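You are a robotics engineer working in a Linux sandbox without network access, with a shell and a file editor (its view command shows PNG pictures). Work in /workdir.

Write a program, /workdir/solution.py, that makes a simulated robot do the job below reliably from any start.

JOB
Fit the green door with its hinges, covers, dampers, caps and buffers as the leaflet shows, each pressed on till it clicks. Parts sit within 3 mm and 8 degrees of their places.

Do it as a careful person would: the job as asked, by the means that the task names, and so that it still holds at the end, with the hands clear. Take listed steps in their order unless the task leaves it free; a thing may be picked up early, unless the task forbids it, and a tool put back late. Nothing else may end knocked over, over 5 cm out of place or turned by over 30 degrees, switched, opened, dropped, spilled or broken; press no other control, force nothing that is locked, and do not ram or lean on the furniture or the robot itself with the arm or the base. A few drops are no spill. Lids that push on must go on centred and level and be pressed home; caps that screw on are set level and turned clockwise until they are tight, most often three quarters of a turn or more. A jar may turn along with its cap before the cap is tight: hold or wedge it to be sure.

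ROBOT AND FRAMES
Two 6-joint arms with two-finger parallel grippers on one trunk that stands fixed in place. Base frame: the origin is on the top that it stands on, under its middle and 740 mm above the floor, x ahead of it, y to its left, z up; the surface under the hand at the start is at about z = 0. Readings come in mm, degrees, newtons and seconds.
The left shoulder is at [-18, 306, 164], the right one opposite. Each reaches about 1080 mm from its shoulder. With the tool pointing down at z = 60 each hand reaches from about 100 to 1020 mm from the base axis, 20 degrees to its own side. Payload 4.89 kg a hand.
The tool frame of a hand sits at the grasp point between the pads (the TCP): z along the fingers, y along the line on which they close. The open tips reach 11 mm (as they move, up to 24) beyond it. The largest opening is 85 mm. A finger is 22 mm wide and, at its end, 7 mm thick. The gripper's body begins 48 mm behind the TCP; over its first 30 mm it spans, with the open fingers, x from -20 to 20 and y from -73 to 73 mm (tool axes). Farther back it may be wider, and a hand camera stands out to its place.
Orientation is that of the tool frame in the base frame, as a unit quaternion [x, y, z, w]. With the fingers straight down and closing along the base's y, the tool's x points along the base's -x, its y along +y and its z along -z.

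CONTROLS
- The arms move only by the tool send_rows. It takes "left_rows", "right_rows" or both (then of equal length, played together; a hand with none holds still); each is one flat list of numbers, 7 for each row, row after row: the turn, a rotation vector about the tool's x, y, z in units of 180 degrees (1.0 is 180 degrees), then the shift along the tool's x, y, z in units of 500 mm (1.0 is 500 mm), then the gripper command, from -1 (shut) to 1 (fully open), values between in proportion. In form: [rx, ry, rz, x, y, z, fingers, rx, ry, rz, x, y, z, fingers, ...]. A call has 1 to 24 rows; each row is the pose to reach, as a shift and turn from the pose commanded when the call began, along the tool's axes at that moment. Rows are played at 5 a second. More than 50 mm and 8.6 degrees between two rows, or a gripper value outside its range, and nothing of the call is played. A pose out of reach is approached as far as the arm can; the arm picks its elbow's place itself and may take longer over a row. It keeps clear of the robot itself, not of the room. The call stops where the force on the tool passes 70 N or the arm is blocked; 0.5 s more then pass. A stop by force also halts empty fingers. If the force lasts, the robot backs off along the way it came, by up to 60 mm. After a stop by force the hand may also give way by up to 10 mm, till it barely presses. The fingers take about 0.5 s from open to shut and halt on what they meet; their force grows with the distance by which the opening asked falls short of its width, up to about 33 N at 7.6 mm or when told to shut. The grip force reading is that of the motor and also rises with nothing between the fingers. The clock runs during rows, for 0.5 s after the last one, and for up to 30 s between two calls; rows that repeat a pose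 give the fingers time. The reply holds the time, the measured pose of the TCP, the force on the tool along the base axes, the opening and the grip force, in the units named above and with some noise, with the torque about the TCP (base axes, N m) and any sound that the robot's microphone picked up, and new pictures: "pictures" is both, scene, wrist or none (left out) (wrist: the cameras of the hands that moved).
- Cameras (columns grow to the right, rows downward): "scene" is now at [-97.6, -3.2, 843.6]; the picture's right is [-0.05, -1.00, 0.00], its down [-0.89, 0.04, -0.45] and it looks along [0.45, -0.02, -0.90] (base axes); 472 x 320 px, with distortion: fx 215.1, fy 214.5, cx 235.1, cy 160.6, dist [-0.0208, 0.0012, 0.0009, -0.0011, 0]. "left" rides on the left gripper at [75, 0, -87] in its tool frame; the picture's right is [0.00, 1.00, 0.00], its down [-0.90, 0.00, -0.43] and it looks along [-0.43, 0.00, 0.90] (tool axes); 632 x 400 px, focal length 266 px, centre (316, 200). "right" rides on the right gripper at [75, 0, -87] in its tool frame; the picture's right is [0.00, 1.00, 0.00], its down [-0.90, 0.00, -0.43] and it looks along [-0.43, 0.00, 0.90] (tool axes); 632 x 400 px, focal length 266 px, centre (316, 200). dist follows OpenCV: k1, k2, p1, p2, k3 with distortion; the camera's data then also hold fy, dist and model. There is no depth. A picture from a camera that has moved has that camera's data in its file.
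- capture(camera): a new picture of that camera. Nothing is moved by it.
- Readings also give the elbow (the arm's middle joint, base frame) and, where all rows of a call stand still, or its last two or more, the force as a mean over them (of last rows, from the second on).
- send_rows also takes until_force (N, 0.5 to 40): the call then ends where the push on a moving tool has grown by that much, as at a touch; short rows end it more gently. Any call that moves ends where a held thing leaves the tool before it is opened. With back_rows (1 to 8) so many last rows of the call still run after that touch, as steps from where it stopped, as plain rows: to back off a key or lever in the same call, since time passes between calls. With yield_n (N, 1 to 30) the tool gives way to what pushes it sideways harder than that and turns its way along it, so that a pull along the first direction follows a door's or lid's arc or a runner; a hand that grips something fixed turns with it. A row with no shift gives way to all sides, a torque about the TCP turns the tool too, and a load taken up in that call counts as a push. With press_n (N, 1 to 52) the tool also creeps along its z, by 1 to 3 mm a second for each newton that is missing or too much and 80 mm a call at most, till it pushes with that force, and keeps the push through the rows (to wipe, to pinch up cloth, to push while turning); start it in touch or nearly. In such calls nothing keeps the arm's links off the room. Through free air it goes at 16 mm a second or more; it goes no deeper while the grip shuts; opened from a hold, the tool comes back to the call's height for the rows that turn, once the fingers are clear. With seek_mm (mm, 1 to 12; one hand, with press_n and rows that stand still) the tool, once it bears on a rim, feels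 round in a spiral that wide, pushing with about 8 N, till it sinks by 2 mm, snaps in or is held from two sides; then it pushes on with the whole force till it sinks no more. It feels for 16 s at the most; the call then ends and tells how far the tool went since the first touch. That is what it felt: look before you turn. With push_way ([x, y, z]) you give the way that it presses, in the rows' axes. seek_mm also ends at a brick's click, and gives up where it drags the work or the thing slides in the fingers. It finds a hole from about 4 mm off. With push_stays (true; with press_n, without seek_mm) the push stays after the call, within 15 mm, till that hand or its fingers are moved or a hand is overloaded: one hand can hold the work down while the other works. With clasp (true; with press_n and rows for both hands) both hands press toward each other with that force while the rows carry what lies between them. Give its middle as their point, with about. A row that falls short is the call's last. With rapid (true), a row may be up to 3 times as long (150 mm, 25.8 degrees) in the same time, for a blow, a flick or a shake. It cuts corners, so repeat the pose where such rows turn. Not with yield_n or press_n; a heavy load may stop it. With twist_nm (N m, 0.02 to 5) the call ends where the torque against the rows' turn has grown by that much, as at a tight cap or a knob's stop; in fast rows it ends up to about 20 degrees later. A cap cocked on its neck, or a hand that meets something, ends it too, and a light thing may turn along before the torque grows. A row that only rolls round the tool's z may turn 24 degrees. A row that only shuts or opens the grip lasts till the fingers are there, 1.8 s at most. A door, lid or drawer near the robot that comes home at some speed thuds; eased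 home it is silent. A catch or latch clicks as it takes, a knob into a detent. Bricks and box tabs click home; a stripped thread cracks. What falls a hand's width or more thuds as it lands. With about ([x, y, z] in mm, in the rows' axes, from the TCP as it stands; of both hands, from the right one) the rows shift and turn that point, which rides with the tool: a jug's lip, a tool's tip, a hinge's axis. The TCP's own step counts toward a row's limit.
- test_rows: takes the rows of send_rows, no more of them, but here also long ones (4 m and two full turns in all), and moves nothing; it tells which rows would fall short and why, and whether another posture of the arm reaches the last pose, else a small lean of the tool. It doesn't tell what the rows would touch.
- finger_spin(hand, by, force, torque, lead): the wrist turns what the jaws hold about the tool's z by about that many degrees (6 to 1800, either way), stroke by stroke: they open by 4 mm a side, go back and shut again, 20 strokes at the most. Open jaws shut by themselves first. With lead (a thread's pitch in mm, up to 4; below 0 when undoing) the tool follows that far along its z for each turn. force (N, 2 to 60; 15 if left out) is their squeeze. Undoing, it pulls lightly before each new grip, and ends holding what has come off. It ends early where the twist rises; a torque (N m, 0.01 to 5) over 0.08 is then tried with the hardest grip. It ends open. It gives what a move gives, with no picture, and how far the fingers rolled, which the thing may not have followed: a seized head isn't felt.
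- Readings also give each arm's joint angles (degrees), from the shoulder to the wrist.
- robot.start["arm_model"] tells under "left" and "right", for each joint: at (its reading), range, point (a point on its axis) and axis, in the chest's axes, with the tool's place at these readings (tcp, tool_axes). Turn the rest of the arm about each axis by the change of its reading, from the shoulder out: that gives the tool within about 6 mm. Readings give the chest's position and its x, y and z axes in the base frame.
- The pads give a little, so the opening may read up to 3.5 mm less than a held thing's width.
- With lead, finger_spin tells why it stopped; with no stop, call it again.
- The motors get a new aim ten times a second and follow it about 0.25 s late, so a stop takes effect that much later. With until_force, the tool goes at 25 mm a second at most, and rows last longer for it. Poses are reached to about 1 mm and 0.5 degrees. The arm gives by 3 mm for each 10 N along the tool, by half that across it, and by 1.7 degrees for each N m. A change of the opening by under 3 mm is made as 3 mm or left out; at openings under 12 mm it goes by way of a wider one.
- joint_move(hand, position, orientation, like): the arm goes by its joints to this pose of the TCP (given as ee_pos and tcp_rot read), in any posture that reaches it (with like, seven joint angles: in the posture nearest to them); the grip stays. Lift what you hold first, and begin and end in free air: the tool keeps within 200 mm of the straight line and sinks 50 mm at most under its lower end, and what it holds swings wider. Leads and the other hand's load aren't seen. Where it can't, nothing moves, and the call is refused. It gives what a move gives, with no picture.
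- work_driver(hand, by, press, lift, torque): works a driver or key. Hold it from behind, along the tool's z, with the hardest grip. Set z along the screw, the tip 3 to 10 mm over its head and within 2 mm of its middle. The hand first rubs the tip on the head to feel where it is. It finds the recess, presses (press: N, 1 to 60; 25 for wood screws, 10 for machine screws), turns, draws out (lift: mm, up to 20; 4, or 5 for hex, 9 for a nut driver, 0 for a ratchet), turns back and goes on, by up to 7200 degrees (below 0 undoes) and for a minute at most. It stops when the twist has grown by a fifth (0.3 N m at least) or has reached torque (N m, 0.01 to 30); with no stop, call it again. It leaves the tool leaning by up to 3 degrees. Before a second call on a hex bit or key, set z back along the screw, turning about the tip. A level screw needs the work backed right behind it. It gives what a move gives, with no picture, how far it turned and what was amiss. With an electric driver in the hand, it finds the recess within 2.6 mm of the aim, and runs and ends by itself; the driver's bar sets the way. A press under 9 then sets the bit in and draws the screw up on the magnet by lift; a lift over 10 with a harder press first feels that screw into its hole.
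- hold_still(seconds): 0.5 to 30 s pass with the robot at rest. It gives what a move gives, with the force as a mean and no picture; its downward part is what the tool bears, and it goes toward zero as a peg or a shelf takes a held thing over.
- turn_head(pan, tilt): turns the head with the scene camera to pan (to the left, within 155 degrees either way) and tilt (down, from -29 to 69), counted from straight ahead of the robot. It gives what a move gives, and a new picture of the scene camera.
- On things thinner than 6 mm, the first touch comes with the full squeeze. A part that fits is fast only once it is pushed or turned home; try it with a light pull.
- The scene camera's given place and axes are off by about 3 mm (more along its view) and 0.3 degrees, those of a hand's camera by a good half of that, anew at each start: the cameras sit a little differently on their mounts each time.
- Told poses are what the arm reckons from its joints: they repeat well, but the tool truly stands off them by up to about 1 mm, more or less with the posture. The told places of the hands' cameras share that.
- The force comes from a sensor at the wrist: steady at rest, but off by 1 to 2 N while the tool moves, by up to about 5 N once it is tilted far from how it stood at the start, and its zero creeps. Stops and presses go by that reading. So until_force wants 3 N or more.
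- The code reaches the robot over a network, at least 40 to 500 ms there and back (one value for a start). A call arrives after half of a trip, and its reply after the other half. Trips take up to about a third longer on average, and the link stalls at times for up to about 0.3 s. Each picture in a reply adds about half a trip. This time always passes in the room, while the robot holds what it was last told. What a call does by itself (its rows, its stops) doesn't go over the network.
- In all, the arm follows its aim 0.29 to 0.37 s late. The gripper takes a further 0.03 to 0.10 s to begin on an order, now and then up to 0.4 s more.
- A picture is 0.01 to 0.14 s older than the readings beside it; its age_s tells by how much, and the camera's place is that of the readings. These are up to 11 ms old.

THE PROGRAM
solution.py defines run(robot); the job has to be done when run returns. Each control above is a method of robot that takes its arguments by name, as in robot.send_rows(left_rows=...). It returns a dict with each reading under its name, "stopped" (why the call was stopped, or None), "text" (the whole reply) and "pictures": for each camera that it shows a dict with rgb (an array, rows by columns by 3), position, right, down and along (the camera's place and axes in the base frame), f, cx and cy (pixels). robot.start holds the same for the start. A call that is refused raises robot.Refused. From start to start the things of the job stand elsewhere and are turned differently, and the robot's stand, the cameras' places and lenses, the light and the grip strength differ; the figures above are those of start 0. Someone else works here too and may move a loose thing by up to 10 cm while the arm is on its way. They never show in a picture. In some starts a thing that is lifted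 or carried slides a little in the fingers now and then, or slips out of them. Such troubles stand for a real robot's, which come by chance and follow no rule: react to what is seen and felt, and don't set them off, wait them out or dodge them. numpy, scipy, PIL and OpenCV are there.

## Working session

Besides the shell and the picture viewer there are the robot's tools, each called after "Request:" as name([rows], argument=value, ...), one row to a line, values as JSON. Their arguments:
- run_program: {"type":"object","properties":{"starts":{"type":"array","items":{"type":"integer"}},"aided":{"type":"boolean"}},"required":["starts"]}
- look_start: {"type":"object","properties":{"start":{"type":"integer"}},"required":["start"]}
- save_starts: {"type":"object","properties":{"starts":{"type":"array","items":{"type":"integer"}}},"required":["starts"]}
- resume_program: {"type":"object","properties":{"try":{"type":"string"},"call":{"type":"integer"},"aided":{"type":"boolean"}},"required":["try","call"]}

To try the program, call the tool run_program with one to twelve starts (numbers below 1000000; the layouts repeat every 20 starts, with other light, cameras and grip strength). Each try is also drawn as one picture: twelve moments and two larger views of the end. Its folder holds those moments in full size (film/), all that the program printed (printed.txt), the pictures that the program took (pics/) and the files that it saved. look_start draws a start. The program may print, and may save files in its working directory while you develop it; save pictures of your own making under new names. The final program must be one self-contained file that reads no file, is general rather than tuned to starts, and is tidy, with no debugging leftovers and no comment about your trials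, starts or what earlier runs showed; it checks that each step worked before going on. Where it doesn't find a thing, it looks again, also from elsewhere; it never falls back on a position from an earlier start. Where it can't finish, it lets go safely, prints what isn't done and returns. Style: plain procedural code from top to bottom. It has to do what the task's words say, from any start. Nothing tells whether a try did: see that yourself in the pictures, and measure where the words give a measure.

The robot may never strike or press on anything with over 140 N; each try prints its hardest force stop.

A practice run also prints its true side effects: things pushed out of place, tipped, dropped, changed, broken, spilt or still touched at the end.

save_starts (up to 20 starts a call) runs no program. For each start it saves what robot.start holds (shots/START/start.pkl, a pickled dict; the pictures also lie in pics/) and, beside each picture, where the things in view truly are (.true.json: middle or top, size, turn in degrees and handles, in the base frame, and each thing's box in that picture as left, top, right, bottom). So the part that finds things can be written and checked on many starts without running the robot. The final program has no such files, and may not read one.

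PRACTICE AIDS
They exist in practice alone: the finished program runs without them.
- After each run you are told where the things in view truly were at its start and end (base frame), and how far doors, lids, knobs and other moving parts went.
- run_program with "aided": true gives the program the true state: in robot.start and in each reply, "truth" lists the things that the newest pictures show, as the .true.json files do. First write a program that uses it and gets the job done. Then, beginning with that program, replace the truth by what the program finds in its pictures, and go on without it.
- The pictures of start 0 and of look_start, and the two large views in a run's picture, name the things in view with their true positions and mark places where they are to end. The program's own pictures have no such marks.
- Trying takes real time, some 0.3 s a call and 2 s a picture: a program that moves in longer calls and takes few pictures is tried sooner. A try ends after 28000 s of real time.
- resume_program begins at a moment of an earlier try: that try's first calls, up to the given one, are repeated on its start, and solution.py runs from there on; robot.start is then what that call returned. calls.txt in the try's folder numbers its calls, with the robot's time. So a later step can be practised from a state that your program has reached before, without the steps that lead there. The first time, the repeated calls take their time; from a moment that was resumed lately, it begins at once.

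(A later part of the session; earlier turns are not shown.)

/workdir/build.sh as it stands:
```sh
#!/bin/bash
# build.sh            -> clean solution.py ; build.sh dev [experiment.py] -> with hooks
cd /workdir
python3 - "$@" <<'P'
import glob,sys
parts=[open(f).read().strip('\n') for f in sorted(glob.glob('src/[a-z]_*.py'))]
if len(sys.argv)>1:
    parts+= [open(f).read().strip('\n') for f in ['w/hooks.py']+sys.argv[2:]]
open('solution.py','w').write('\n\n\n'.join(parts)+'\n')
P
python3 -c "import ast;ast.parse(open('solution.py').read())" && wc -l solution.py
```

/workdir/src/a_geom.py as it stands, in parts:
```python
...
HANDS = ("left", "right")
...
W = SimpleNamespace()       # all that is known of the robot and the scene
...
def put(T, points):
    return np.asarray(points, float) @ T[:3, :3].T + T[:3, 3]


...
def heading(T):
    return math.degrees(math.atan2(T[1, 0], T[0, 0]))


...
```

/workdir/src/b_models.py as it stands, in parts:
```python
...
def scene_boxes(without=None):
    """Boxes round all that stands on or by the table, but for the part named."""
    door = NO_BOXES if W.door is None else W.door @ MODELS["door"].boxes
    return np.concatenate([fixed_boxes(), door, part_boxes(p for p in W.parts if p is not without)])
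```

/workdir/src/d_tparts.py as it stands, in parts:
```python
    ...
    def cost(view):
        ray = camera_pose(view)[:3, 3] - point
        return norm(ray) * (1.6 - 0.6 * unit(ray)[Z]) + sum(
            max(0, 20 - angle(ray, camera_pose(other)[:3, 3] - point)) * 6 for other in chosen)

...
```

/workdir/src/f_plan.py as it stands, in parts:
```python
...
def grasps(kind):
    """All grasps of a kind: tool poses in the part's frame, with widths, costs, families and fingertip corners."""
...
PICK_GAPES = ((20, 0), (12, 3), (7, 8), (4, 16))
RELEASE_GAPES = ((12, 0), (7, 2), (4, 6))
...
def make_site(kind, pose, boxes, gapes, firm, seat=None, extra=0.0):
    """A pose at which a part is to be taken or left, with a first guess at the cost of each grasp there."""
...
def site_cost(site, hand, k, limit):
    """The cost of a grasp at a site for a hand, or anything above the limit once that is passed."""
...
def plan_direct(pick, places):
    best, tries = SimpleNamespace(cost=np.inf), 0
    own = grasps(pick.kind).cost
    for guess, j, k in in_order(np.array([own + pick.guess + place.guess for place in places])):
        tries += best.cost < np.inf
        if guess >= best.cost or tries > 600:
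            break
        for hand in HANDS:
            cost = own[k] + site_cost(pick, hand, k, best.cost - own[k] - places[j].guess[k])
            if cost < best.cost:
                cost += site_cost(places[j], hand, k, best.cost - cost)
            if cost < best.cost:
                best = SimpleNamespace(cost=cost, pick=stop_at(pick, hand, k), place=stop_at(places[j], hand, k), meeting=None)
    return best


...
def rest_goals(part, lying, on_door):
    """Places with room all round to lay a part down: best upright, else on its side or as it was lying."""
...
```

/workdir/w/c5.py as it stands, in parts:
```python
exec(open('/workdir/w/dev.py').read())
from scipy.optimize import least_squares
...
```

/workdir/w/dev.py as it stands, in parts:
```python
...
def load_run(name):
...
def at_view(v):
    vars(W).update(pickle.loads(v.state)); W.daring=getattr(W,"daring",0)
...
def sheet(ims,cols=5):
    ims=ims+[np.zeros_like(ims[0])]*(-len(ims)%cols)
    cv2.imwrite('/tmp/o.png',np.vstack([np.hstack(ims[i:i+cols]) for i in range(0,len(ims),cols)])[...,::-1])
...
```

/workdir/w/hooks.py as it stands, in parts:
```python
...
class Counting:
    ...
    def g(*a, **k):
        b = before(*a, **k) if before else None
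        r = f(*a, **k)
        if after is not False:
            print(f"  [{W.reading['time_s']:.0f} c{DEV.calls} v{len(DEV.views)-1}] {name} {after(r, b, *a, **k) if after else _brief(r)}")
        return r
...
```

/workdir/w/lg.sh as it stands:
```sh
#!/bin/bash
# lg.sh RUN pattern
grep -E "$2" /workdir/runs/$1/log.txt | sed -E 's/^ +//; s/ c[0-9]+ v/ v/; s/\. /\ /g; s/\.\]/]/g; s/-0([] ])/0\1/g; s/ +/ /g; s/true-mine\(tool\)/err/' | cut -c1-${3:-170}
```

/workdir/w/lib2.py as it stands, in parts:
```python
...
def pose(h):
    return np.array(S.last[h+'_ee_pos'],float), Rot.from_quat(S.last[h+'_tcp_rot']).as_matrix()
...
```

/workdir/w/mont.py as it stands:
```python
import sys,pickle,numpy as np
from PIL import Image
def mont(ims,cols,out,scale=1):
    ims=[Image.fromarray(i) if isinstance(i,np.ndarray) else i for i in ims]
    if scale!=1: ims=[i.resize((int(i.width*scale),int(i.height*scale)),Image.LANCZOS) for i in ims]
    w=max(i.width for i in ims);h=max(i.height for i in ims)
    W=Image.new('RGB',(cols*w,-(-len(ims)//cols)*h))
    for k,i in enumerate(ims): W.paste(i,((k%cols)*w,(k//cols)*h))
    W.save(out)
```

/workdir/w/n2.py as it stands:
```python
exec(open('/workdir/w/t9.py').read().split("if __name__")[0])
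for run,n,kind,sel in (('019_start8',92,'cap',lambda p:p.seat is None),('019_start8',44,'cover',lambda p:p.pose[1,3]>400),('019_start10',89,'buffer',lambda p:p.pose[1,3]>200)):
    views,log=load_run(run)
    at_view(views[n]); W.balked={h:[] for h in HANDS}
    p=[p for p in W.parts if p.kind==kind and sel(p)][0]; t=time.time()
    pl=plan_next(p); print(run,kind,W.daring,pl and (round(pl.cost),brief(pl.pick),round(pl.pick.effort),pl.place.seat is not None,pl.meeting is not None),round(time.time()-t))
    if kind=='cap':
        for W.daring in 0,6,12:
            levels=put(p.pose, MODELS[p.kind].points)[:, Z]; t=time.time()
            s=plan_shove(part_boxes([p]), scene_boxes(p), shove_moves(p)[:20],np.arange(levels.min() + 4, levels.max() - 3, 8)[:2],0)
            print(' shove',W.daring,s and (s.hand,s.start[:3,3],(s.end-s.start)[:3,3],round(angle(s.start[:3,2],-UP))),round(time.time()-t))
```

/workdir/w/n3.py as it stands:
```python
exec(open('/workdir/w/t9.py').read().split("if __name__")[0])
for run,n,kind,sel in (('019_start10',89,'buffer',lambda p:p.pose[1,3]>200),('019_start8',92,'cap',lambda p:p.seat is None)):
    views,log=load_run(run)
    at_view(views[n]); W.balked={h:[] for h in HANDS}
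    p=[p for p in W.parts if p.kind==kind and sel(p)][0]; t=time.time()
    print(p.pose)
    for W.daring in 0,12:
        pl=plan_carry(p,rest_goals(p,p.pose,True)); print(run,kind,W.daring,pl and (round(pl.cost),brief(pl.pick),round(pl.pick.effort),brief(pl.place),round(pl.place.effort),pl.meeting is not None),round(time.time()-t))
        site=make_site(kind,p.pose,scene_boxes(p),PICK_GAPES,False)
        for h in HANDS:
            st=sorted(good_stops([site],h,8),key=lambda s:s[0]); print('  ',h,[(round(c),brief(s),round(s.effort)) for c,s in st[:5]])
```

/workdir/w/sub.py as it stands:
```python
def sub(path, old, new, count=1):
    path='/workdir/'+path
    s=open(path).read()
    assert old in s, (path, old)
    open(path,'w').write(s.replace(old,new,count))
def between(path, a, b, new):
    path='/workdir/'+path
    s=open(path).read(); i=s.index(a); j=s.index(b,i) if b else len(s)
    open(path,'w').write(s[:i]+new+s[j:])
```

```bash
cd /workdir && cat > /tmp/e1.py <<'E'
exec(open('/workdir/w/sub.py').read())
sub('src/f_plan.py','''        tries += best.cost < np.inf
        if guess >= best.cost or tries > 600:''','''        tries += min(1, (15 / max(1, best.cost - guess)) ** 3)
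        if guess >= best.cost or tries > 600:''')
E
python3 /tmp/e1.py; python3 w/n2.py; cat /tmp/p7.py; timeout 500 python3 /tmp/p7.py 0 3 4 17
```

```text
019_start8 cap 12 (70, 'rw30t17', 51, False, False) 9
 shove 0 None 9
 shove 6 ('left', array([181.51, 427.37,  35.84]), array([ 24.44, -90.77,   0.  ]), 50) 8
 shove 12 ('left', array([181.51, 427.37,  35.84]), array([ 24.44, -90.77,   0.  ]), 50) 8
019_start8 cover 0 (83, 'rw23t12', 54, True, False) 3
019_start10 buffer 0 (91, 'rw8t2', 43, True, True) 21
exec(open('/workdir/w/t9.py').read().split("if __name__")[0])
for s in map(int,sys.argv[1:]):
    load_state(s); print('--',s,end=' ')
    for p in W.parts:
        t=time.time(); pl=plan_next(p)
        seat=pl.place.seat if pl and pl.place.seat is not None else None
        if pl is None or seat is None or pl.pick.effort>35: print(p.kind,'ASIDE'*(seat is None),middle_of(p).round(), pl and f"c{pl.cost:.0f} e{pl.pick.effort:.0f} {brief(pl.pick)}{'>' if pl.meeting is None else '=H='}{brief(pl.place)} {time.time()-t:.0f}s",end='; ',flush=True)
        p.seat=free_seats(p.kind)[0] if seat is None else seat; p.pose=W.door@p.seat
    print()
-- 0 buffer  [174. 316.   5.] c105 e45 rw8t4=H=lw14t0L3 29s; 
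-- 3 buffer ASIDE [ 417. -170.   19.] c144 e30 rw14t27>rw14t30 7s; 
-- 4 buffer ASIDE [524. 446.   6.] c44 e12 lw18t3>lw18t0 9s; 
-- 17 hinge  [192. 262.  15.] c59 e50 rw16t32>rw16t2 8s; 
```

```bash
cd /workdir && python3 w/n3.py | grep 019
```

```text
019_start10 buffer 0 (50, 'rw14t2', 42, 'rw14t1', 7, False) 3
019_start10 buffer 12 (50, 'rw14t2', 42, 'rw14t1', 7, False) 4
019_start8 cap 0 None 2
019_start8 cap 12 (71, 'rw30t17', 51, 'rw30t15', 9, False) 3
```

```bash
cd /workdir && cat > /tmp/q2.py <<'E'
exec(open('/workdir/w/t9.py').read().split("if __name__")[0])
views,log=load_run('019_start10')
at_view(views[89]); W.balked={h:[] for h in HANDS}
p=[p for p in W.parts if p.kind=='buffer' and p.pose[1,3]>200][0]
boxes=scene_boxes(p); g=grasps('buffer')
pick=make_site('buffer',p.pose,boxes,PICK_GAPES,False)
goals=rest_goals(p,p.pose,True)
places=[make_site('buffer', pose, boxes, RELEASE_GAPES, False, seat, cost) for pose, seat, cost in goals]
print([(pose[:3,3].round(),round(c)) for pose,_,c in goals[::8]])
ks=[k for k in np.argsort(g.cost+pick.guess)[:3000] if site_cost(pick,'left',k,40)<40]
print(len(ks))
for k in ks[:6]:
    print(k,round(g.cost[k]),round(site_cost(pick,'left',k,40)),[round(min(999,site_cost(pl,'left',k,999))) for pl in places[:24]])
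table=np.array([g.cost + pick.guess + place.guess for place in places])
print([(x,(table<x).sum()) for x in (10,15,20,25,30,35,40,50)])
E
python3 /tmp/q2.py
```

```text
[(array([271., 224.,  16.]), 5), (array([271., 224.,  17.]), 45), (array([231.,  14.,  40.]), 6), (array([231.,  14.,  40.]), 46), (array([271., 344.,  16.]), 8), (array([271., 344.,  17.]), 48)]
174
1119 2 14 [999, 999, 999, 11, 11, 11, 11, 13, 999, 50, 50, 50, 50, 999, 999, 999, 11, 11, 13, 11, 12, 12, 12, 12]
1118 2 14 [999, 999, 999, 11, 11, 999, 11, 13, 999, 50, 50, 999, 50, 999, 999, 999, 11, 11, 13, 11, 12, 12, 14, 13]
1109 2 13 [999, 999, 999, 11, 11, 11, 11, 13, 999, 50, 50, 50, 50, 999, 999, 999, 11, 11, 13, 11, 12, 12, 12, 12]
1108 2 13 [999, 999, 999, 11, 11, 999, 11, 13, 999, 50, 50, 999, 50, 999, 999, 999, 11, 11, 13, 11, 12, 12, 14, 13]
1107 1 20 [999, 999, 999, 11, 11, 11, 11, 13, 999, 50, 50, 50, 50, 999, 999, 999, 11, 11, 13, 11, 12, 12, 12, 12]
1106 1 20 [999, 999, 999, 11, 11, 999, 11, 13, 999, 50, 50, 999, 50, 999, 999, 999, 11, 11, 13, 11, 12, 12, 14, 13]
[(10, np.int64(4720)), (15, np.int64(11006)), (20, np.int64(16686)), (25, np.int64(24968)), (30, np.int64(32868)), (35, np.int64(38206)), (40, np.int64(43792)), (50, np.int64(55368))]
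```

```bash
cd /workdir && cat > /tmp/e1.py <<'E'
exec(open('/workdir/w/sub.py').read())
sub('src/f_plan.py','''        tries += min(1, (15 / max(1, best.cost - guess)) ** 3)
        if guess >= best.cost or tries > 600:''','''        tries += best.cost < np.inf
        if guess >= best.cost - 20 * (tries > 600):''')
E
python3 /tmp/e1.py; python3 w/n2.py | grep 019; time timeout 560 python3 /tmp/p7.py 0 3 4 17 10 8
```

```text
019_start8 cap 12 (56, 'lw30t47', 21, False, False) 10
019_start8 cover 0 (83, 'rw23t12', 54, True, False) 4
019_start10 buffer 0 (28, 'lw14t29', 14, False, False) 26
-- 0 buffer ASIDE [174. 316.   5.] c25 e13 lw14t41>lw14t30 35s; 
-- 3 buffer ASIDE [ 417. -170.   19.] c144 e30 rw14t27>rw14t30 8s; 
-- 4 buffer ASIDE [524. 446.   6.] c44 e12 lw18t3>lw18t0 10s; 
-- 17 hinge  [192. 262.  15.] c59 e50 rw16t32>rw16t2 9s; 
-- 10 buffer ASIDE [166. 292.  16.] c27 e16 lw14t29>lw14t30 20s; buffer ASIDE [ 422. -348.   17.] c38 e22 rw18t1>rw18t2 10s; 
-- 8 cover  [223. 477.  11.] c92 e50 rw23t27>rw23t30 3s; damper ASIDE [ 146. -253.   20.] c66 e14 rw23t30>rw23t30 14s; cap ASIDE [172. 390.  15.] c55 e20 lw30t47>lw30t45 10s; buffer ASIDE [158. 208.   9.] c65 e41 rw18t19>rw18t0 10s; 
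real	2m57.258s
user	2m55.224s
sys	0m2.026s
```

```bash
cd /workdir && ./build.sh dev && python3 -c "import ast;ast.parse(open('solution.py').read())"
```

```text
2500 solution.py
```

Request:
run_program(starts=[28,30,24,26], aided=true)

```text
start 28: the program ran to its end; ended at 960 s after 565 calls; force stops 0; side effects: none; picture: runs/021_start28/film.png
truly, at the start (base frame, mm): green cupboard door middle [280.0, 90.0, 25.0], turned -90.0 degrees; cup hinge middle [296.0, 338.0, 22.0], turned -156.0 degrees; cup hinge middle [416.0, -283.0, 26.0], turned 86.0 degrees; cup cover middle [224.0, 477.0, 12.0], turned 94.0 degrees; cup cover middle [295.0, -166.0, 13.0], turned 105.0 degrees; hinge damper middle [281.0, 467.0, 20.0], turned 139.0 degrees; hinge damper middle [146.0, -253.0, 20.0], turned 105.0 degrees; arm cap middle [173.0, 390.0, 15.0], turned -51.0 degrees; arm cap middle [238.0, -263.0, 15.0], turned -148.0 degrees; leaflet middle [575.0, 90.0, 133.0], turned -90.0 degrees; hinge parts board middle [315.0, 90.0, 13.0], turned -90.0 degrees; leaflet middle [509.0, -750.0, 133.0], turned -90.0 degrees; pad plate middle [345.0, -625.0, 5.0], turned -90.0 degrees
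truly, at the end (base frame, mm): green cupboard door middle [279.0, 87.0, 25.0], turned -89.0 degrees; cup hinge middle [386.0, -26.0, 41.0], turned -89.0 degrees; cup cover middle [341.0, 203.0, 39.0], turned 91.0 degrees; cup cover middle [345.0, -27.0, 39.0], turned 91.0 degrees; hinge damper middle [382.0, -26.0, 58.0], turned -88.0 degrees; arm cap middle [420.0, -25.0, 53.0], turned 91.0 degrees; door buffer middle [209.0, -72.0, 34.0], turned -123.0 degrees; hinge parts board middle [315.0, 90.0, 13.0], turned -90.0 degrees; leaflet middle [575.0, 90.0, 133.0], turned -90.0 degrees
Setback: a cover is not where it was thought to be.
All parts are fitted.
dev: sim 959.8 real 1999 cpu 81 views 122

start 30: the program ran to its end; ended at 1480 s after 640 calls; force stops 0; side effects: none; picture: runs/021_start30/film.png
truly, at the start (base frame, mm): green cupboard door middle [248.0, -1.0, 22.0], turned 175.0 degrees; cup hinge middle [257.0, 307.0, 24.0], turned 12.0 degrees; cup hinge middle [403.0, -268.0, 32.0], turned -90.0 degrees; cup cover middle [246.0, 376.0, 13.0], turned 139.0 degrees; hinge damper middle [384.0, 408.0, 12.0], turned -106.0 degrees; hinge damper middle [284.0, -296.0, 20.0], turned -138.0 degrees; arm cap middle [456.0, 357.0, 15.0], turned -112.0 degrees; arm cap middle [280.0, -358.0, 15.0], turned -105.0 degrees; door buffer middle [422.0, -348.0, 16.0], turned 136.0 degrees; pad plate middle [345.0, -725.0, 5.0], turned -90.0 degrees; leaflet middle [509.0, -850.0, 133.0], turned -90.0 degrees
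truly, at the end (base frame, mm): green cupboard door middle [249.0, -6.0, 22.0], turned 176.0 degrees; cup hinge middle [356.0, -119.0, 34.0], turned 176.0 degrees; cup hinge middle [126.0, -102.0, 34.0], turned 176.0 degrees; cup cover middle [129.0, -61.0, 34.0], turned 176.0 degrees; cup cover middle [358.0, -78.0, 34.0], turned 177.0 degrees; hinge damper middle [356.0, -116.0, 52.0], turned 177.0 degrees; hinge damper middle [126.0, -99.0, 52.0], turned 176.0 degrees; arm cap middle [353.0, -153.0, 46.0], turned 176.0 degrees; arm cap middle [123.0, -136.0, 46.0], turned -5.0 degrees; door buffer middle [96.0, 79.0, 34.0], turned -100.0 degrees; leaflet middle [575.0, -10.0, 133.0], turned -90.0 degrees; hinge parts board middle [317.0, -10.0, 13.0], turned -90.0 degrees
Setback: the hinge is not seen to lie on its seat.
Setback: the left arm did not get where it was sent: it fell short.
Setback: the left arm did not get where it was sent: it fell short.
Setback: the right arm did not get where it was sent: it fell short.
Setback: the right arm did not get where it was sent: it fell short.
Setback: the right arm did not get where it was sent: it fell short.
Setback: the right arm did not get where it was sent: it fell short.
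Setback: the right arm did not get where it was sent: it fell short.
Setback: the right arm did not get where it was sent: it fell short.
Setback: a buffer is not where it was thought to be.
All parts are fitted.
dev: sim 1480.1 real 2961 cpu 102 views 131

start 24: the program ran to its end; ended at 1177 s after 632 calls; force stops 0; side effects: none; picture: runs/021_start24/film.png
truly, at the start (base frame, mm): green cupboard door middle [309.0, 162.0, 22.0], turned -168.0 degrees; cup hinge middle [387.0, 482.0, 22.0], turned 153.0 degrees; cup hinge middle [479.0, -274.0, 26.0], turned 129.0 degrees; cup cover middle [512.0, 358.0, 12.0], turned -48.0 degrees; cup cover middle [246.0, -258.0, 13.0], turned 50.0 degrees; hinge damper middle [301.0, -155.0, 20.0], turned 144.0 degrees; arm cap middle [314.0, 382.0, 15.0], turned -22.0 degrees; arm cap middle [232.0, -139.0, 15.0], turned 103.0 degrees; door buffer middle [524.0, 446.0, 7.0], turned 17.0 degrees; pad plate middle [395.0, -625.0, 5.0], turned -90.0 degrees; leaflet middle [559.0, -750.0, 133.0], turned -90.0 degrees
truly, at the end (base frame, mm): green cupboard door middle [312.0, 164.0, 22.0], turned -168.0 degrees; cup hinge middle [221.0, 37.0, 34.0], turned -168.0 degrees; cup hinge middle [446.0, 83.0, 34.0], turned -168.0 degrees; cup cover middle [438.0, 124.0, 34.0], turned -170.0 degrees; cup cover middle [213.0, 77.0, 34.0], turned 12.0 degrees; hinge damper middle [220.0, 40.0, 51.0], turned -168.0 degrees; hinge damper middle [445.0, 87.0, 51.0], turned -168.0 degrees; arm cap middle [228.0, 4.0, 45.0], turned 12.0 degrees; arm cap middle [453.0, 50.0, 45.0], turned 11.0 degrees; door buffer middle [143.0, 203.0, 35.0], turned -106.0 degrees; door buffer middle [452.0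, 267.0, 35.0], turned -112.0 degrees; hinge parts board middle [367.0, 91.0, 13.0], turned -90.0 degrees; leaflet middle [625.0, 90.0, 133.0], turned -90.0 degrees
Setback: a cover is not where it was thought to be.
Setback: the fingers met something on the way to the buffer.
Setback: the fingers met something on the way to the buffer.
Setback: the fingers met something on the way to the buffer.
Setback: the fingers met something on the way to the buffer.
Setback: the fingers met something on the way to the buffer.
Setback: the fingers met something on the way to the buffer.
Setback: the fingers met something on the way to the buffer.
All parts are fitted.
dev: sim 1177.2 real 2432 cpu 170 views 132

start 26: the program ran to its end; ended at 1079 s after 613 calls; force stops 0; side effects: none; picture: runs/021_start26/film.png
truly, at the start (base frame, mm): green cupboard door middle [306.0, 82.0, 22.0], turned 6.0 degrees; cup hinge middle [360.0, -204.0, 22.0], turned -169.0 degrees; cup cover middle [501.0, 444.0, 12.0], turned 179.0 degrees; cup cover middle [221.0, -214.0, 12.0], turned 180.0 degrees; hinge damper middle [335.0, 379.0, 20.0], turned 28.0 degrees; hinge damper middle [275.0, -266.0, 20.0], turned 146.0 degrees; arm cap middle [516.0, 346.0, 12.0], turned 89.0 degrees; arm cap middle [217.0, -114.0, 15.0], turned 134.0 degrees; door buffer middle [474.0, 391.0, 16.0], turned 9.0 degrees; leaflet middle [559.0, -750.0, 133.0], turned -90.0 degrees; pad plate middle [395.0, -625.0, 5.0], turned -90.0 degrees; spares block middle [225.0, -575.0, 8.0], turned -90.0 degrees; cracked rubber mount middle [203.0, -555.0, 28.0], turned -90.0 degrees; new rubber mount middle [203.0, -595.0, 28.0], turned -90.0 degrees
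truly, at the end (base frame, mm): green cupboard door middle [304.0, 84.0, 22.0], turned 7.0 degrees; cup hinge middle [178.0, 176.0, 34.0], turned 6.0 degrees; cup hinge middle [407.0, 202.0, 34.0], turned 7.0 degrees; cup cover middle [411.0, 162.0, 34.0], turned 5.0 degrees; cup cover middle [183.0, 135.0, 34.0], turned 7.0 degrees; hinge damper middle [407.0, 199.0, 51.0], turned 7.0 degrees; hinge damper middle [179.0, 173.0, 51.0], turned 6.0 degrees; arm cap middle [174.0, 210.0, 46.0], turned -173.0 degrees; arm cap middle [403.0, 236.0, 46.0], turned -174.0 degrees; door buffer middle [470.0, 30.0, 34.0], turned 174.0 degrees; door buffer middle [156.0, -6.0, 34.0], turned 63.0 degrees; leaflet middle [625.0, 90.0, 133.0], turned -90.0 degrees; hinge parts board middle [358.0, 104.0, 13.0], turned -90.0 degrees; cracked rubber mount middle [293.0, -555.0, 28.0], turned -90.0 degrees
Setback: the cover is not seen to lie on its seat.
All parts are fitted.
dev: sim 1078.8 real 2343 cpu 89 views 114
```

```bash
cd /workdir; w/lg.sh 021_start30 "==|Setback|plan_carry|DONE|shove|SHORT|<c" 220 | sed -n '1,200p' | cut -c1-220 | grep -v "time_s" | tail -62
```

```text
[238 v31] plan_carry hinge to seat c5 r w16/36 t0 at [31 0 32] room 0 e0 -> r w16/28 t2 at [31 0 32] room 0 e4 [129 -65] cpu 0
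Setback: the hinge is not seen to lie on its seat.
== hinge c128 t323 setbacks 1
[329 v38] plan_carry hinge to seat c5 r w16/36 t2 at [31 0 32] room 0 e1 -> r w16/28 t1 at [31 0 32] room 0 e4 [127 -64] cpu 0
[413 v44] confirm hinge DONE clicked True
== cover c177 t413 setbacks 0
[422 v46] plan_carry cover to seat c27 l w23/43 t0 at [ 0 -21 22] room 0 e14 -> l w23/35 t1 at [ 0 -21 22] room 0 e3 [359 -75] cpu 1
[501 v53] confirm cover DONE clicked True
== cover c217 t501 setbacks 0
[509 v55] plan_carry cover to seat c27 r w69/85 t4 at [0 0 15] room 0 e17 -> r w69/81 t2 at [0 0 15] room 0 e6 [129 -62] cpu 0
[608 v62] confirm cover DONE clicked True
== damper c266 t608 setbacks 0
[618 v64] plan_carry damper to seat c56 l w39/59 t0 at [-6 19 4] room 0 e1 -> r w23/35 t2 at [0 0 19] room 0 e0 [ 356 -120] HANDOVER cpu 3
[726 v71] confirm damper DONE clicked True
== damper c317 t726 setbacks 0
[732 v73] plan_carry damper to seat c22 r w39/59 t0 at [-6 6 24] room 0 e4 -> r w39/51 t2 at [-6 6 24] room 0 e5 [ 127 -106] cpu 1
[808 v78] confirm damper DONE clicked True
== cap c358 t808 setbacks 0
[815 v80] plan_carry cap to seat c18 l w22/42 t0 at [0 0 20] room 0 e0 -> l w22/34 t2 at [0 0 20] room 0 e18 [ 123 -136] cpu 2
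<c383> SHORT left at [ 73 2 103 111 85 -28] gap 28 goal [ 66 16 102 116 91 -28] other [ 36 20 111 101 82 -77]
Setback: the left arm did not get where it was sent: it fell short.
== cap c385 t879 setbacks 1
<c400> SHORT left at [ 53 29 87 115 92 -41] gap 25 goal [ 51 28 93 119 91 -43] other [ 72 22 110 115 115 37]
Setback: the left arm did not get where it was sent: it fell short.
<c401> SHORT right at [ 72 22 110 115 115 37] gap -6 goal [ 72 18 107 108 115 37] other [ 53 29 87 115 92 -41]
<c402> SHORT right at [ 72 22 110 115 115 37] gap -6 goal [ 72 18 107 108 115 37] other [ 53 29 87 115 92 -41]
== cap c402 t922 setbacks 2
<c404> SHORT right at [ 72 22 110 115 115 37] gap -6 goal [100 -25 120 95 90 37] other [ 53 29 87 115 92 -41]
Setback: the right arm did not get where it was sent: it fell short.
== cap c404 t924 setbacks 3
<c406> SHORT right at [ 72 22 110 115 115 37] gap -6 goal [100 -40 135 95 90 37] other [ 53 29 87 115 92 -41]
Setback: the right arm did not get where it was sent: it fell short.
== cap c406 t927 setbacks 4
<c408> SHORT right at [ 72 22 110 115 115 37] gap -6 goal [135 -40 135 95 90 37] other [ 53 29 87 115 92 -41]
Setback: the right arm did not get where it was sent: it fell short.
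== cap c408 t932 setbacks 5
<c410> SHORT right at [ 72 22 110 115 115 37] gap -6 goal [135 -5 110 105 90 37] other [ 53 29 87 115 92 -41]
Setback: the right arm did not get where it was sent: it fell short.
== cap c410 t936 setbacks 6
<c412> SHORT right at [ 72 22 110 115 115 37] gap -6 goal [ 60 -40 135 95 90 37] other [ 53 29 87 115 92 -41]
Setback: the right arm did not get where it was sent: it fell short.
== cap c412 t938 setbacks 7
<c414> SHORT right at [ 72 22 110 115 115 37] gap -6 goal [135 -25 120 95 90 37] other [ 53 29 87 115 92 -41]
Setback: the right arm did not get where it was sent: it fell short.
== cap c414 t942 setbacks 8
[1010 v96] confirm cap DONE clicked True
== cap c445 t1010 setbacks 0
[1021 v98] plan_carry cap to seat c19 r w22/42 t15 at [ 1 0 22] room 0 e5 -> r w22/34 t13 at [ 1 0 22] room 0 e6 [ 124 -136] cpu 0
[1107 v103] confirm cap DONE clicked True
== buffer c490 t1107 setbacks 0
Setback: a buffer is not where it was thought to be.
== buffer c495 t1119 setbacks 1
[1149 v111] plan_carry buffer to seat c51 r w14/18 t8 at [-14 0 21] room 17 e20 -> r w14/26 t62 at [-14 0 21] room 0 e30 lift 3 [411 55] cpu 12
[1265 v117] confirm buffer DONE clicked True
== buffer c555 t1265 setbacks 0
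[1273 v119] plan_carry buffer to seat c93 r w8/28 t0 at [-20 0 -14] room 0 e42 -> l w14/26 t2 at [ 9 0 25] room 0 e7 lift 3 [98 79] HANDOVER cpu 4
[1273 v119] plan_carry buffer ASIDE c29 l w14/34 t30 at [-22 0 0] room 0 e14 -> l w14/26 t30 at [-22 0 0] room 0 e14 [272 203] cpu 1
[1273 v119] plan_carry buffer to seat c93 r w8/28 t0 at [-20 0 -14] room 0 e42 -> l w14/26 t2 at [ 9 0 25] room 0 e7 lift 3 [98 79] HANDOVER cpu 4
[1273 v119] plan_carry buffer to seat c93 r w8/28 t0 at [-20 0 -14] room 0 e42 -> l w14/26 t2 at [ 9 0 25] room 0 e7 lift 3 [98 79] HANDOVER cpu 5
== buffer c578 t1327 setbacks 1
[1334 v123] plan_carry buffer to seat c58 l w8/28 t0 at [-20 0 -14] room 0 e3 -> r w14/26 t2 at [-9 0 25] room 0 e12 lift 3 [98 79] HANDOVER cpu 4
[1468 v130] confirm buffer DONE clicked True
```

```bash
cd /workdir && sed -n '/== buffer/,$p' runs/021_start24/log.txt | cut -c1-200 | head -70
```

```text
 == buffer c412 t698 setbacks 0
  [703 c416 v87] inspect buffer r [254.5 -188.1  15.8][-59.8 90. 180.] moved 2.8 m0.64
  [703 c416 v87] plan_carry buffer to seat c54 r w8/28 t0 at [-20.   0. -14.] room 0 e2 -> l w14/26 t2 at [-0.  0. 25.] room 0 e9 lift 3 [452. 266.] HANDOVER cpu 9
  [723 c423 v88] come_down r short -0.1
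  [724 c424 v88] close_on o7.6 f[0. 1. 1.]
  [736 c431 v90] check_hand 0.52x2 o7.6 d[-0.5 -0.2 1.8][0. 0. 0.] true-mine(tool) [-0.9  0.2 -0.8]
  [745 c436 v90] come_down l short -0.1
  [747 c437 v90] close_on o12.8 f[-1.  0. -1.]
  [760 c443 v91] check_hand 0.48 o13.2 d[-0.6 0.3 -2.1][0. -0. 0.] true-mine(tool) [ 0.6  0.5 -1.8]
  [760 c443 v91] track_door 0.89 d[0.8 -0.8 -0.][0.1 -0.  0.]
  [760 c443 v91] plan_leave l w14/26 t2 at [ 0. -0. 27.] room 0 e0
  [769 c447 v91] come_down r short 4.1
  [771 c448 v91] hold_door (([40. , 40.1, -0.2]), ([ -6., -11.,  37.]))
  [774 c452 v93] check_hand 0.57 o13.2 d[-0.  0.1 0.][0. -0. 0.] true-mine(tool) [-0.2  0.7 -1.6]
  [774 c452 v93] track_door 0.77 d[0.1 -0.1 0.][-0. 0. -0.]
  [779 c454 v93] come_down l short 1.8
  [783 c457 v93] press -0.2->-1.4 f[-6.  1. 14.] clicks 1
  [793 c464 v94] confirm buffer DONE clicked True
 == buffer c464 t793 setbacks 0
  [799 c468 v96] inspect buffer l [525.8 446.3  6.8][-76.9 90. 180.] moved 3.7 m0.67
  [799 c468 v96] plan_carry buffer to seat NONE cpu 5
  [799 c468 v96] plan_carry buffer ASIDE c21 l w18/30 t0 at [-20.  -7.   0.] room 3 e3 -> l w18/30 t0 at [-20.  -7.   0.] room 0 e11 [321. 463.] cpu 1
  [799 c468 v96] plan_carry buffer to seat NONE cpu 4
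  [820 c475 v97] come_down l short 6.0
Setback: the fingers met something on the way to the buffer.
 == buffer c476 t822 setbacks 2
  [827 c480 v99] inspect buffer l [525.6 446.2  6.8][-77.3 90. 180.] moved 0.2 m0.64
  [827 c480 v99] plan_carry buffer to seat NONE cpu 5
  [827 c480 v99] plan_carry buffer ASIDE c28 l w18/30 t0 at [-21.  -6.   0.] room 8 e9 -> l w18/30 t0 at [-21.  -6.   0.] room 0 e12 [321. 383.] cpu 1
  [827 c480 v99] plan_carry buffer to seat NONE cpu 5
  [827 c480 v99] plan_carry buffer to seat NONE cpu 5
  [855 c487 v100] come_down l short 5.0
Setback: the fingers met something on the way to the buffer.
 == buffer c488 t857 setbacks 4
  [862 c492 v102] inspect buffer l [525.7 446.3  6.8][-77.1 90. 180.] moved 0.2 m0.67
  [862 c492 v102] plan_carry buffer to seat NONE cpu 5
  [862 c492 v102] plan_carry buffer ASIDE c23 l w18/30 t0 at [-22.  -7.   0.] room 3 e3 -> l w18/30 t0 at [-22.  -7.   0.] room 0 e11 [321. 343.] cpu 1
  [862 c492 v102] plan_carry buffer to seat NONE cpu 5
  [886 c499 v103] come_down l short 2.3
Setback: the fingers met something on the way to the buffer.
 == buffer c500 t888 setbacks 6
  [892 c504 v105] inspect buffer l [525.8 446.1  6.8][-76.4  90. -180.] moved 0.4 m0.68
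  [892 c504 v105] plan_carry buffer to seat NONE cpu 5
  [892 c504 v105] plan_carry buffer ASIDE c32 l w18/25 t0 at [-21.  -6.   0.] room 10 e14 -> l w18/30 t0 at [-21.  -6.   0.] room 0 e11 [321. 343.] cpu 1
  [892 c504 v105] plan_carry buffer to seat NONE cpu 4
  [892 c504 v105] plan_carry buffer to seat NONE cpu 4
  [920 c511 v106] come_down l short 5.2
Setback: the fingers met something on the way to the buffer.
 == buffer c512 t921 setbacks 8
  [928 c516 v108] inspect buffer l [525.7 446.  6.8][-75.9 90. 180.] moved 0.3 m0.66
  [928 c516 v108] plan_carry buffer to seat NONE cpu 4
  [928 c516 v108] plan_carry buffer ASIDE c32 l w18/25 t0 at [-22.  -6.   0.] room 11 e12 -> l w18/30 t0 at [-22.  -6.   0.] room 0 e11 [321. 463.] cpu 1
  [928 c516 v108] plan_carry buffer to seat NONE cpu 5
  [928 c516 v108] plan_carry buffer to seat NONE cpu 5
  [951 c521 v109] come_down l short 4.3
Setback: the fingers met something on the way to the buffer.
 == buffer c522 t953 setbacks 10
  [959 c526 v111] inspect buffer l [525.7 446.  6.8][-76.1 90. 180.] moved 0.1 m0.64
  [959 c526 v111] plan_carry buffer to seat NONE cpu 4
  [959 c526 v111] plan_carry buffer ASIDE c34 l w18/25 t0 at [-20.  -6.   0.] room 10 e16 -> l w18/30 t0 at [-20.  -6.   0.] room 0 e12 [321. 403.] cpu 1
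  [959 c526 v111] plan_carry buffer to seat NONE cpu 5
  [959 c526 v111] plan_carry buffer to seat NONE cpu 5
  [982 c531 v112] come_down l short 6.1
Setback: the fingers met something on the way to the buffer.
 == buffer c532 t984 setbacks 12
  [990 c536 v114] inspect buffer l [525.8 446.3  6.8][-76.1 90. 180.] moved 0.3 m0.63
  [990 c536 v114] plan_carry buffer to seat NONE cpu 4
  [990 c536 v114] plan_carry buffer ASIDE c24 l w18/30 t0 at [-21.  -7.   0.] room 3 e5 -> l w18/30 t0 at [-21.  -7.   0.] room 0 e12 [321. 443.] cpu 1
  [990 c536 v114] plan_carry buffer to seat NONE cpu 4
  [1010 c543 v115] come_down l short 4.7
```

```bash
cd /workdir && sed -n '/== cap c358/,/== cap c445/p' runs/021_start30/log.txt | cut -c1-220 | grep -v "SHORT right\|Setback: the right" ; sed -n '/== buffer c532/,$p' runs/021_start24/log.txt | cut -c1-200 | tail -n +6 | head -40; cat > /tmp/q3.py <<'E'
exec(open('/workdir/w/dev.py').read())
views,log=load_run('021_start24')
at_view(views[97]); print(W.board[:3,3],heading(W.board), put(inv(W.board),(525.8,446.3,6.8)))
ims=[cv2.resize(views[n].rgb,(632,400)) for n in (96,97)]
sheet(ims,2)
E
python3 /tmp/q3.py
```

```text
 == cap c358 t808 setbacks 0
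  [815 c362 v80] inspect cap l [456.9 357.4 15.][158. -0.  0.] moved 0.9 m0.77
  [815 c362 v80] plan_carry cap to seat c18 l w22/42 t0 at [-0.  0. 20.] room 0 e0 -> l w22/34 t2 at [-0.  0. 20.] room 0 e18 [ 123. -136.] cpu 2
  [836 c370 v81] come_down l short 0.1
  [838 c371 v81] close_on o22.4 f[ 0. -0.  0.]
  [854 c377 v82] check_hand 0.45 o22.4 d[0.1 0.8 0.1][-0. 0. -0.] true-mine(tool) [ 0.1  0.1 -1.1]
  [854 c377 v82] track_door 0.73 d[0.3 -1. -0.][0.1 0. -0.]
  [869 c381 v82] come_down r short 6.6
  [871 c382 v82] hold_door (([-40.1,  40.1,   2.3]), ([-3., -2., 16.]))
  <c383> SHORT left at [ 73.   2. 103. 111.  85. -28.] gap 28 goal [ 66.  16. 102. 116.  91. -28.] other [ 36.  20. 111. 101.  82. -77.]
Setback: the left arm did not get where it was sent: it fell short.
 == cap c385 t879 setbacks 1
  [879 c386 v83] check_hand 0.65 o22.4 d[0.1 -0.5 0.1][0. -0.1 0.] true-mine(tool) [ 0.1 -0.1 -0.8]
  [879 c386 v83] plan_leave l w22/34 t2 at [-0. -0. 20.] room 0 e0
  [890 c389 v84] check_hand 0.71 o22.4 d[0.3 -0.4 0.2][0. 0.1 0.] true-mine(tool) [-0.3 -0.7 -0.5]
  [890 c389 v84] track_door 0.70 d[0.3 0.1 0.][0.1 0. 0.]
  [910 c396 v84] come_down r short 6.3
  [912 c397 v84] hold_door (([ 60.2, -40. ,   2.1]), ([-2., -5., 16.]))
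  <c400> SHORT left at [ 53.  29.  87. 115.  92. -41.] gap 25 goal [ 51.  28.  93. 119.  91. -43.] other [ 72.  22. 110. 115. 115.  37.]
Setback: the left arm did not get where it was sent: it fell short.
 == cap c402 t922 setbacks 2
  [922 c403 v86] check_hand 0.74 o22.4 d[-0.  0.5 -0.][-0.  0.1 0.] true-mine(tool) [ 0.1 -0.6 -0.5]
  [922 c403 v86] plan_leave l w22/34 t2 at [-0. -0. 20.] room 0 e0
 == cap c404 t924 setbacks 3
  [924 c405 v87] check_hand 0.75 o22.4 d[-0.  0.1 -0.][-0. 0. 0.] true-mine(tool) [ 0.1 -0.6 -0.5]
  [924 c405 v87] plan_leave l w22/34 t2 at [-0. -1. 20.] room 0 e0
 == cap c406 t927 setbacks 4
  [927 c407 v88] check_hand 0.75 o22.4 d[-0. 0. -0.][-0. 0. 0.] true-mine(tool) [ 0.1 -0.6 -0.5]
  [927 c407 v88] plan_leave l w22/34 t2 at [-0. -1. 20.] room 0 e0
 == cap c408 t932 setbacks 5
  [932 c409 v89] check_hand 0.75 o22.4 d[0.1 0. 0.][-0. 0. 0.] true-mine(tool) [ 0.1 -0.6 -0.5]
  [932 c409 v89] plan_leave l w22/34 t2 at [-1. -1. 20.] room 0 e0
 == cap c410 t936 setbacks 6
  [936 c411 v90] check_hand 0.74 o22.4 d[-0.1 -0. -0.][-0. 0. 0.] true-mine(tool) [ 0.1 -0.6 -0.6]
  [936 c411 v90] plan_leave l w22/34 t2 at [-0. -1. 20.] room 0 e0
 == cap c412 t938 setbacks 7
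  [938 c413 v91] check_hand 0.75 o22.4 d[-0. 0. -0.][-0. 0. 0.] true-mine(tool) [ 0.1 -0.6 -0.6]
  [938 c413 v91] plan_leave l w22/34 t2 at [-0. -1. 20.] room 0 e0
 == cap c414 t942 setbacks 8
  [942 c415 v92] check_hand 0.75 o22.4 d[-0. -0. -0.][-0. 0. 0.] true-mine(tool) [ 0.1 -0.6 -0.6]
  [942 c415 v92] plan_leave l w22/34 t2 at [-0. -1. 20.] room 0 e0
  [957 c419 v93] check_hand 0.70 o22.4 d[0.3 -0.9 0.2][0. -0. -0.] true-mine(tool) [ 0.6  0.8 -0.8]
  [957 c419 v93] track_door 0.67 d[-0.4 -0.8 0.][0. 0. 0.]
  [975 c426 v93] come_down r short 5.7
  [977 c427 v93] hold_door (([40.3, 60.4,  1.2]), ([ -5., -11.,  27.]))
  [983 c431 v95] check_hand 0.75 o22.4 d[-0.2 0.2 -0.2][-0. -0. 0.] true-mine(tool) [ 0.5  0.4 -0.8]
  [983 c431 v95] track_door 0.72 d[-0.5 -0.2 0.][0.1 0. 0.]
  [990 c433 v95] come_down l short 3.4
  [999 c438 v95] press 1.4->0.2 f[-3.  2. 10.] clicks 1
  [1010 c445 v96] confirm cap DONE clicked True
 == cap c445 t1010 setbacks 0
  [1010 c543 v115] come_down l short 4.7
Setback: the fingers met something on the way to the buffer.
 == buffer c544 t1012 setbacks 14
  [1018 c548 v117] inspect buffer l [525.7 446.1  6.8][-77.3 90. 180.] moved 0.4 m0.72
  [1018 c548 v117] plan_carry buffer to seat NONE cpu 4
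  [1018 c548 v117] plan_carry buffer ASIDE c25 l w18/38 t0 at [-20.  -9.   0.] room 0 e2 -> l w18/30 t0 at [-20.  -9.   0.] room 0 e11 [321. 343.] cpu 1
  [1018 c548 v117] plan_carry buffer to seat NONE cpu 4
  [1040 c555 v118] come_down l short 0.1
  [1042 c556 v118] close_on o17.6 f[-1.  1.  1.]
  [1047 c560 v119] check_hand 0.56 o17.6 d[0.2 0.3 0.5][0. 0. -0.] true-mine(tool) [-0.1 -1.  -0.2]
  [1056 c565 v119] come_down l short 2.2
 == buffer c567 t1060 setbacks 15
  [1066 c571 v121] inspect buffer l [321.3 344.  15.8][-93.1 90. 180.] moved 0.7 m0.73
  [1066 c571 v121] plan_carry buffer to seat c75 r w8/28 t0 at [-20.   0. -14.] room 0 e18 -> l w14/26 t2 at [-0.  0. 25.] room 0 e15 lift 3 [142. 202.] HANDOVER cpu 5
  [1083 c576 v123] inspect buffer r [322. 343.4 15.8][-92.3 90. 180.] moved 1.1 m0.68
  [1096 c581 v124] come_down r short -0.3
  [1097 c582 v124] close_on o7.2 f[0. 1. 0.]
  [1107 c588 v126] check_hand 0.63x2 o7.2 d[-0.4 -0.1 -0.2][0. -0. 0.] true-mine(tool) [-0.2 -0.   0.1]
  [1115 c592 v126] come_down l short -0.1
  [1116 c593 v126] close_on o12.8 f[-0.  1.  2.]
  [1123 c597 v127] check_hand 0.62 o13.2 d[-0.  0.2 -0.][0. -0. 0.] true-mine(tool) [-0.4  0.2 -0.4]
  [1123 c597 v127] track_door 0.77 d[-0.  0.1 -0.][-0. 0. -0.]
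  [1135 c603 v127] come_down r short 3.7
  [1137 c604 v127] hold_door (([-20.1,  19.4,  -0.5]), ([-5., -7., 27.]))
  [1140 c608 v129] check_hand 0.60 o13.2 d[0. 0.1 0.][0. -0. -0.] true-mine(tool) [-0.5 -0.4  0.2]
  [1140 c608 v129] track_door 0.75 d[0.  0.2 -0.][0. -0. 0.]
  [1149 c613 v129] come_down l short 0.4
  [1162 c622 v130] come_down l short 3.2
  [1166 c625 v130] press 1.2->-0.3 f[-4.  1. 14.] clicks 1
  [1173 c630 v131] confirm buffer DONE clicked True
All parts are fitted.
dev: sim 1177.2 real 2432 cpu 170 views 132
[365.38  89.82   0.  ] -89.9512149341954 [-356.35  160.72    6.8 ]
```

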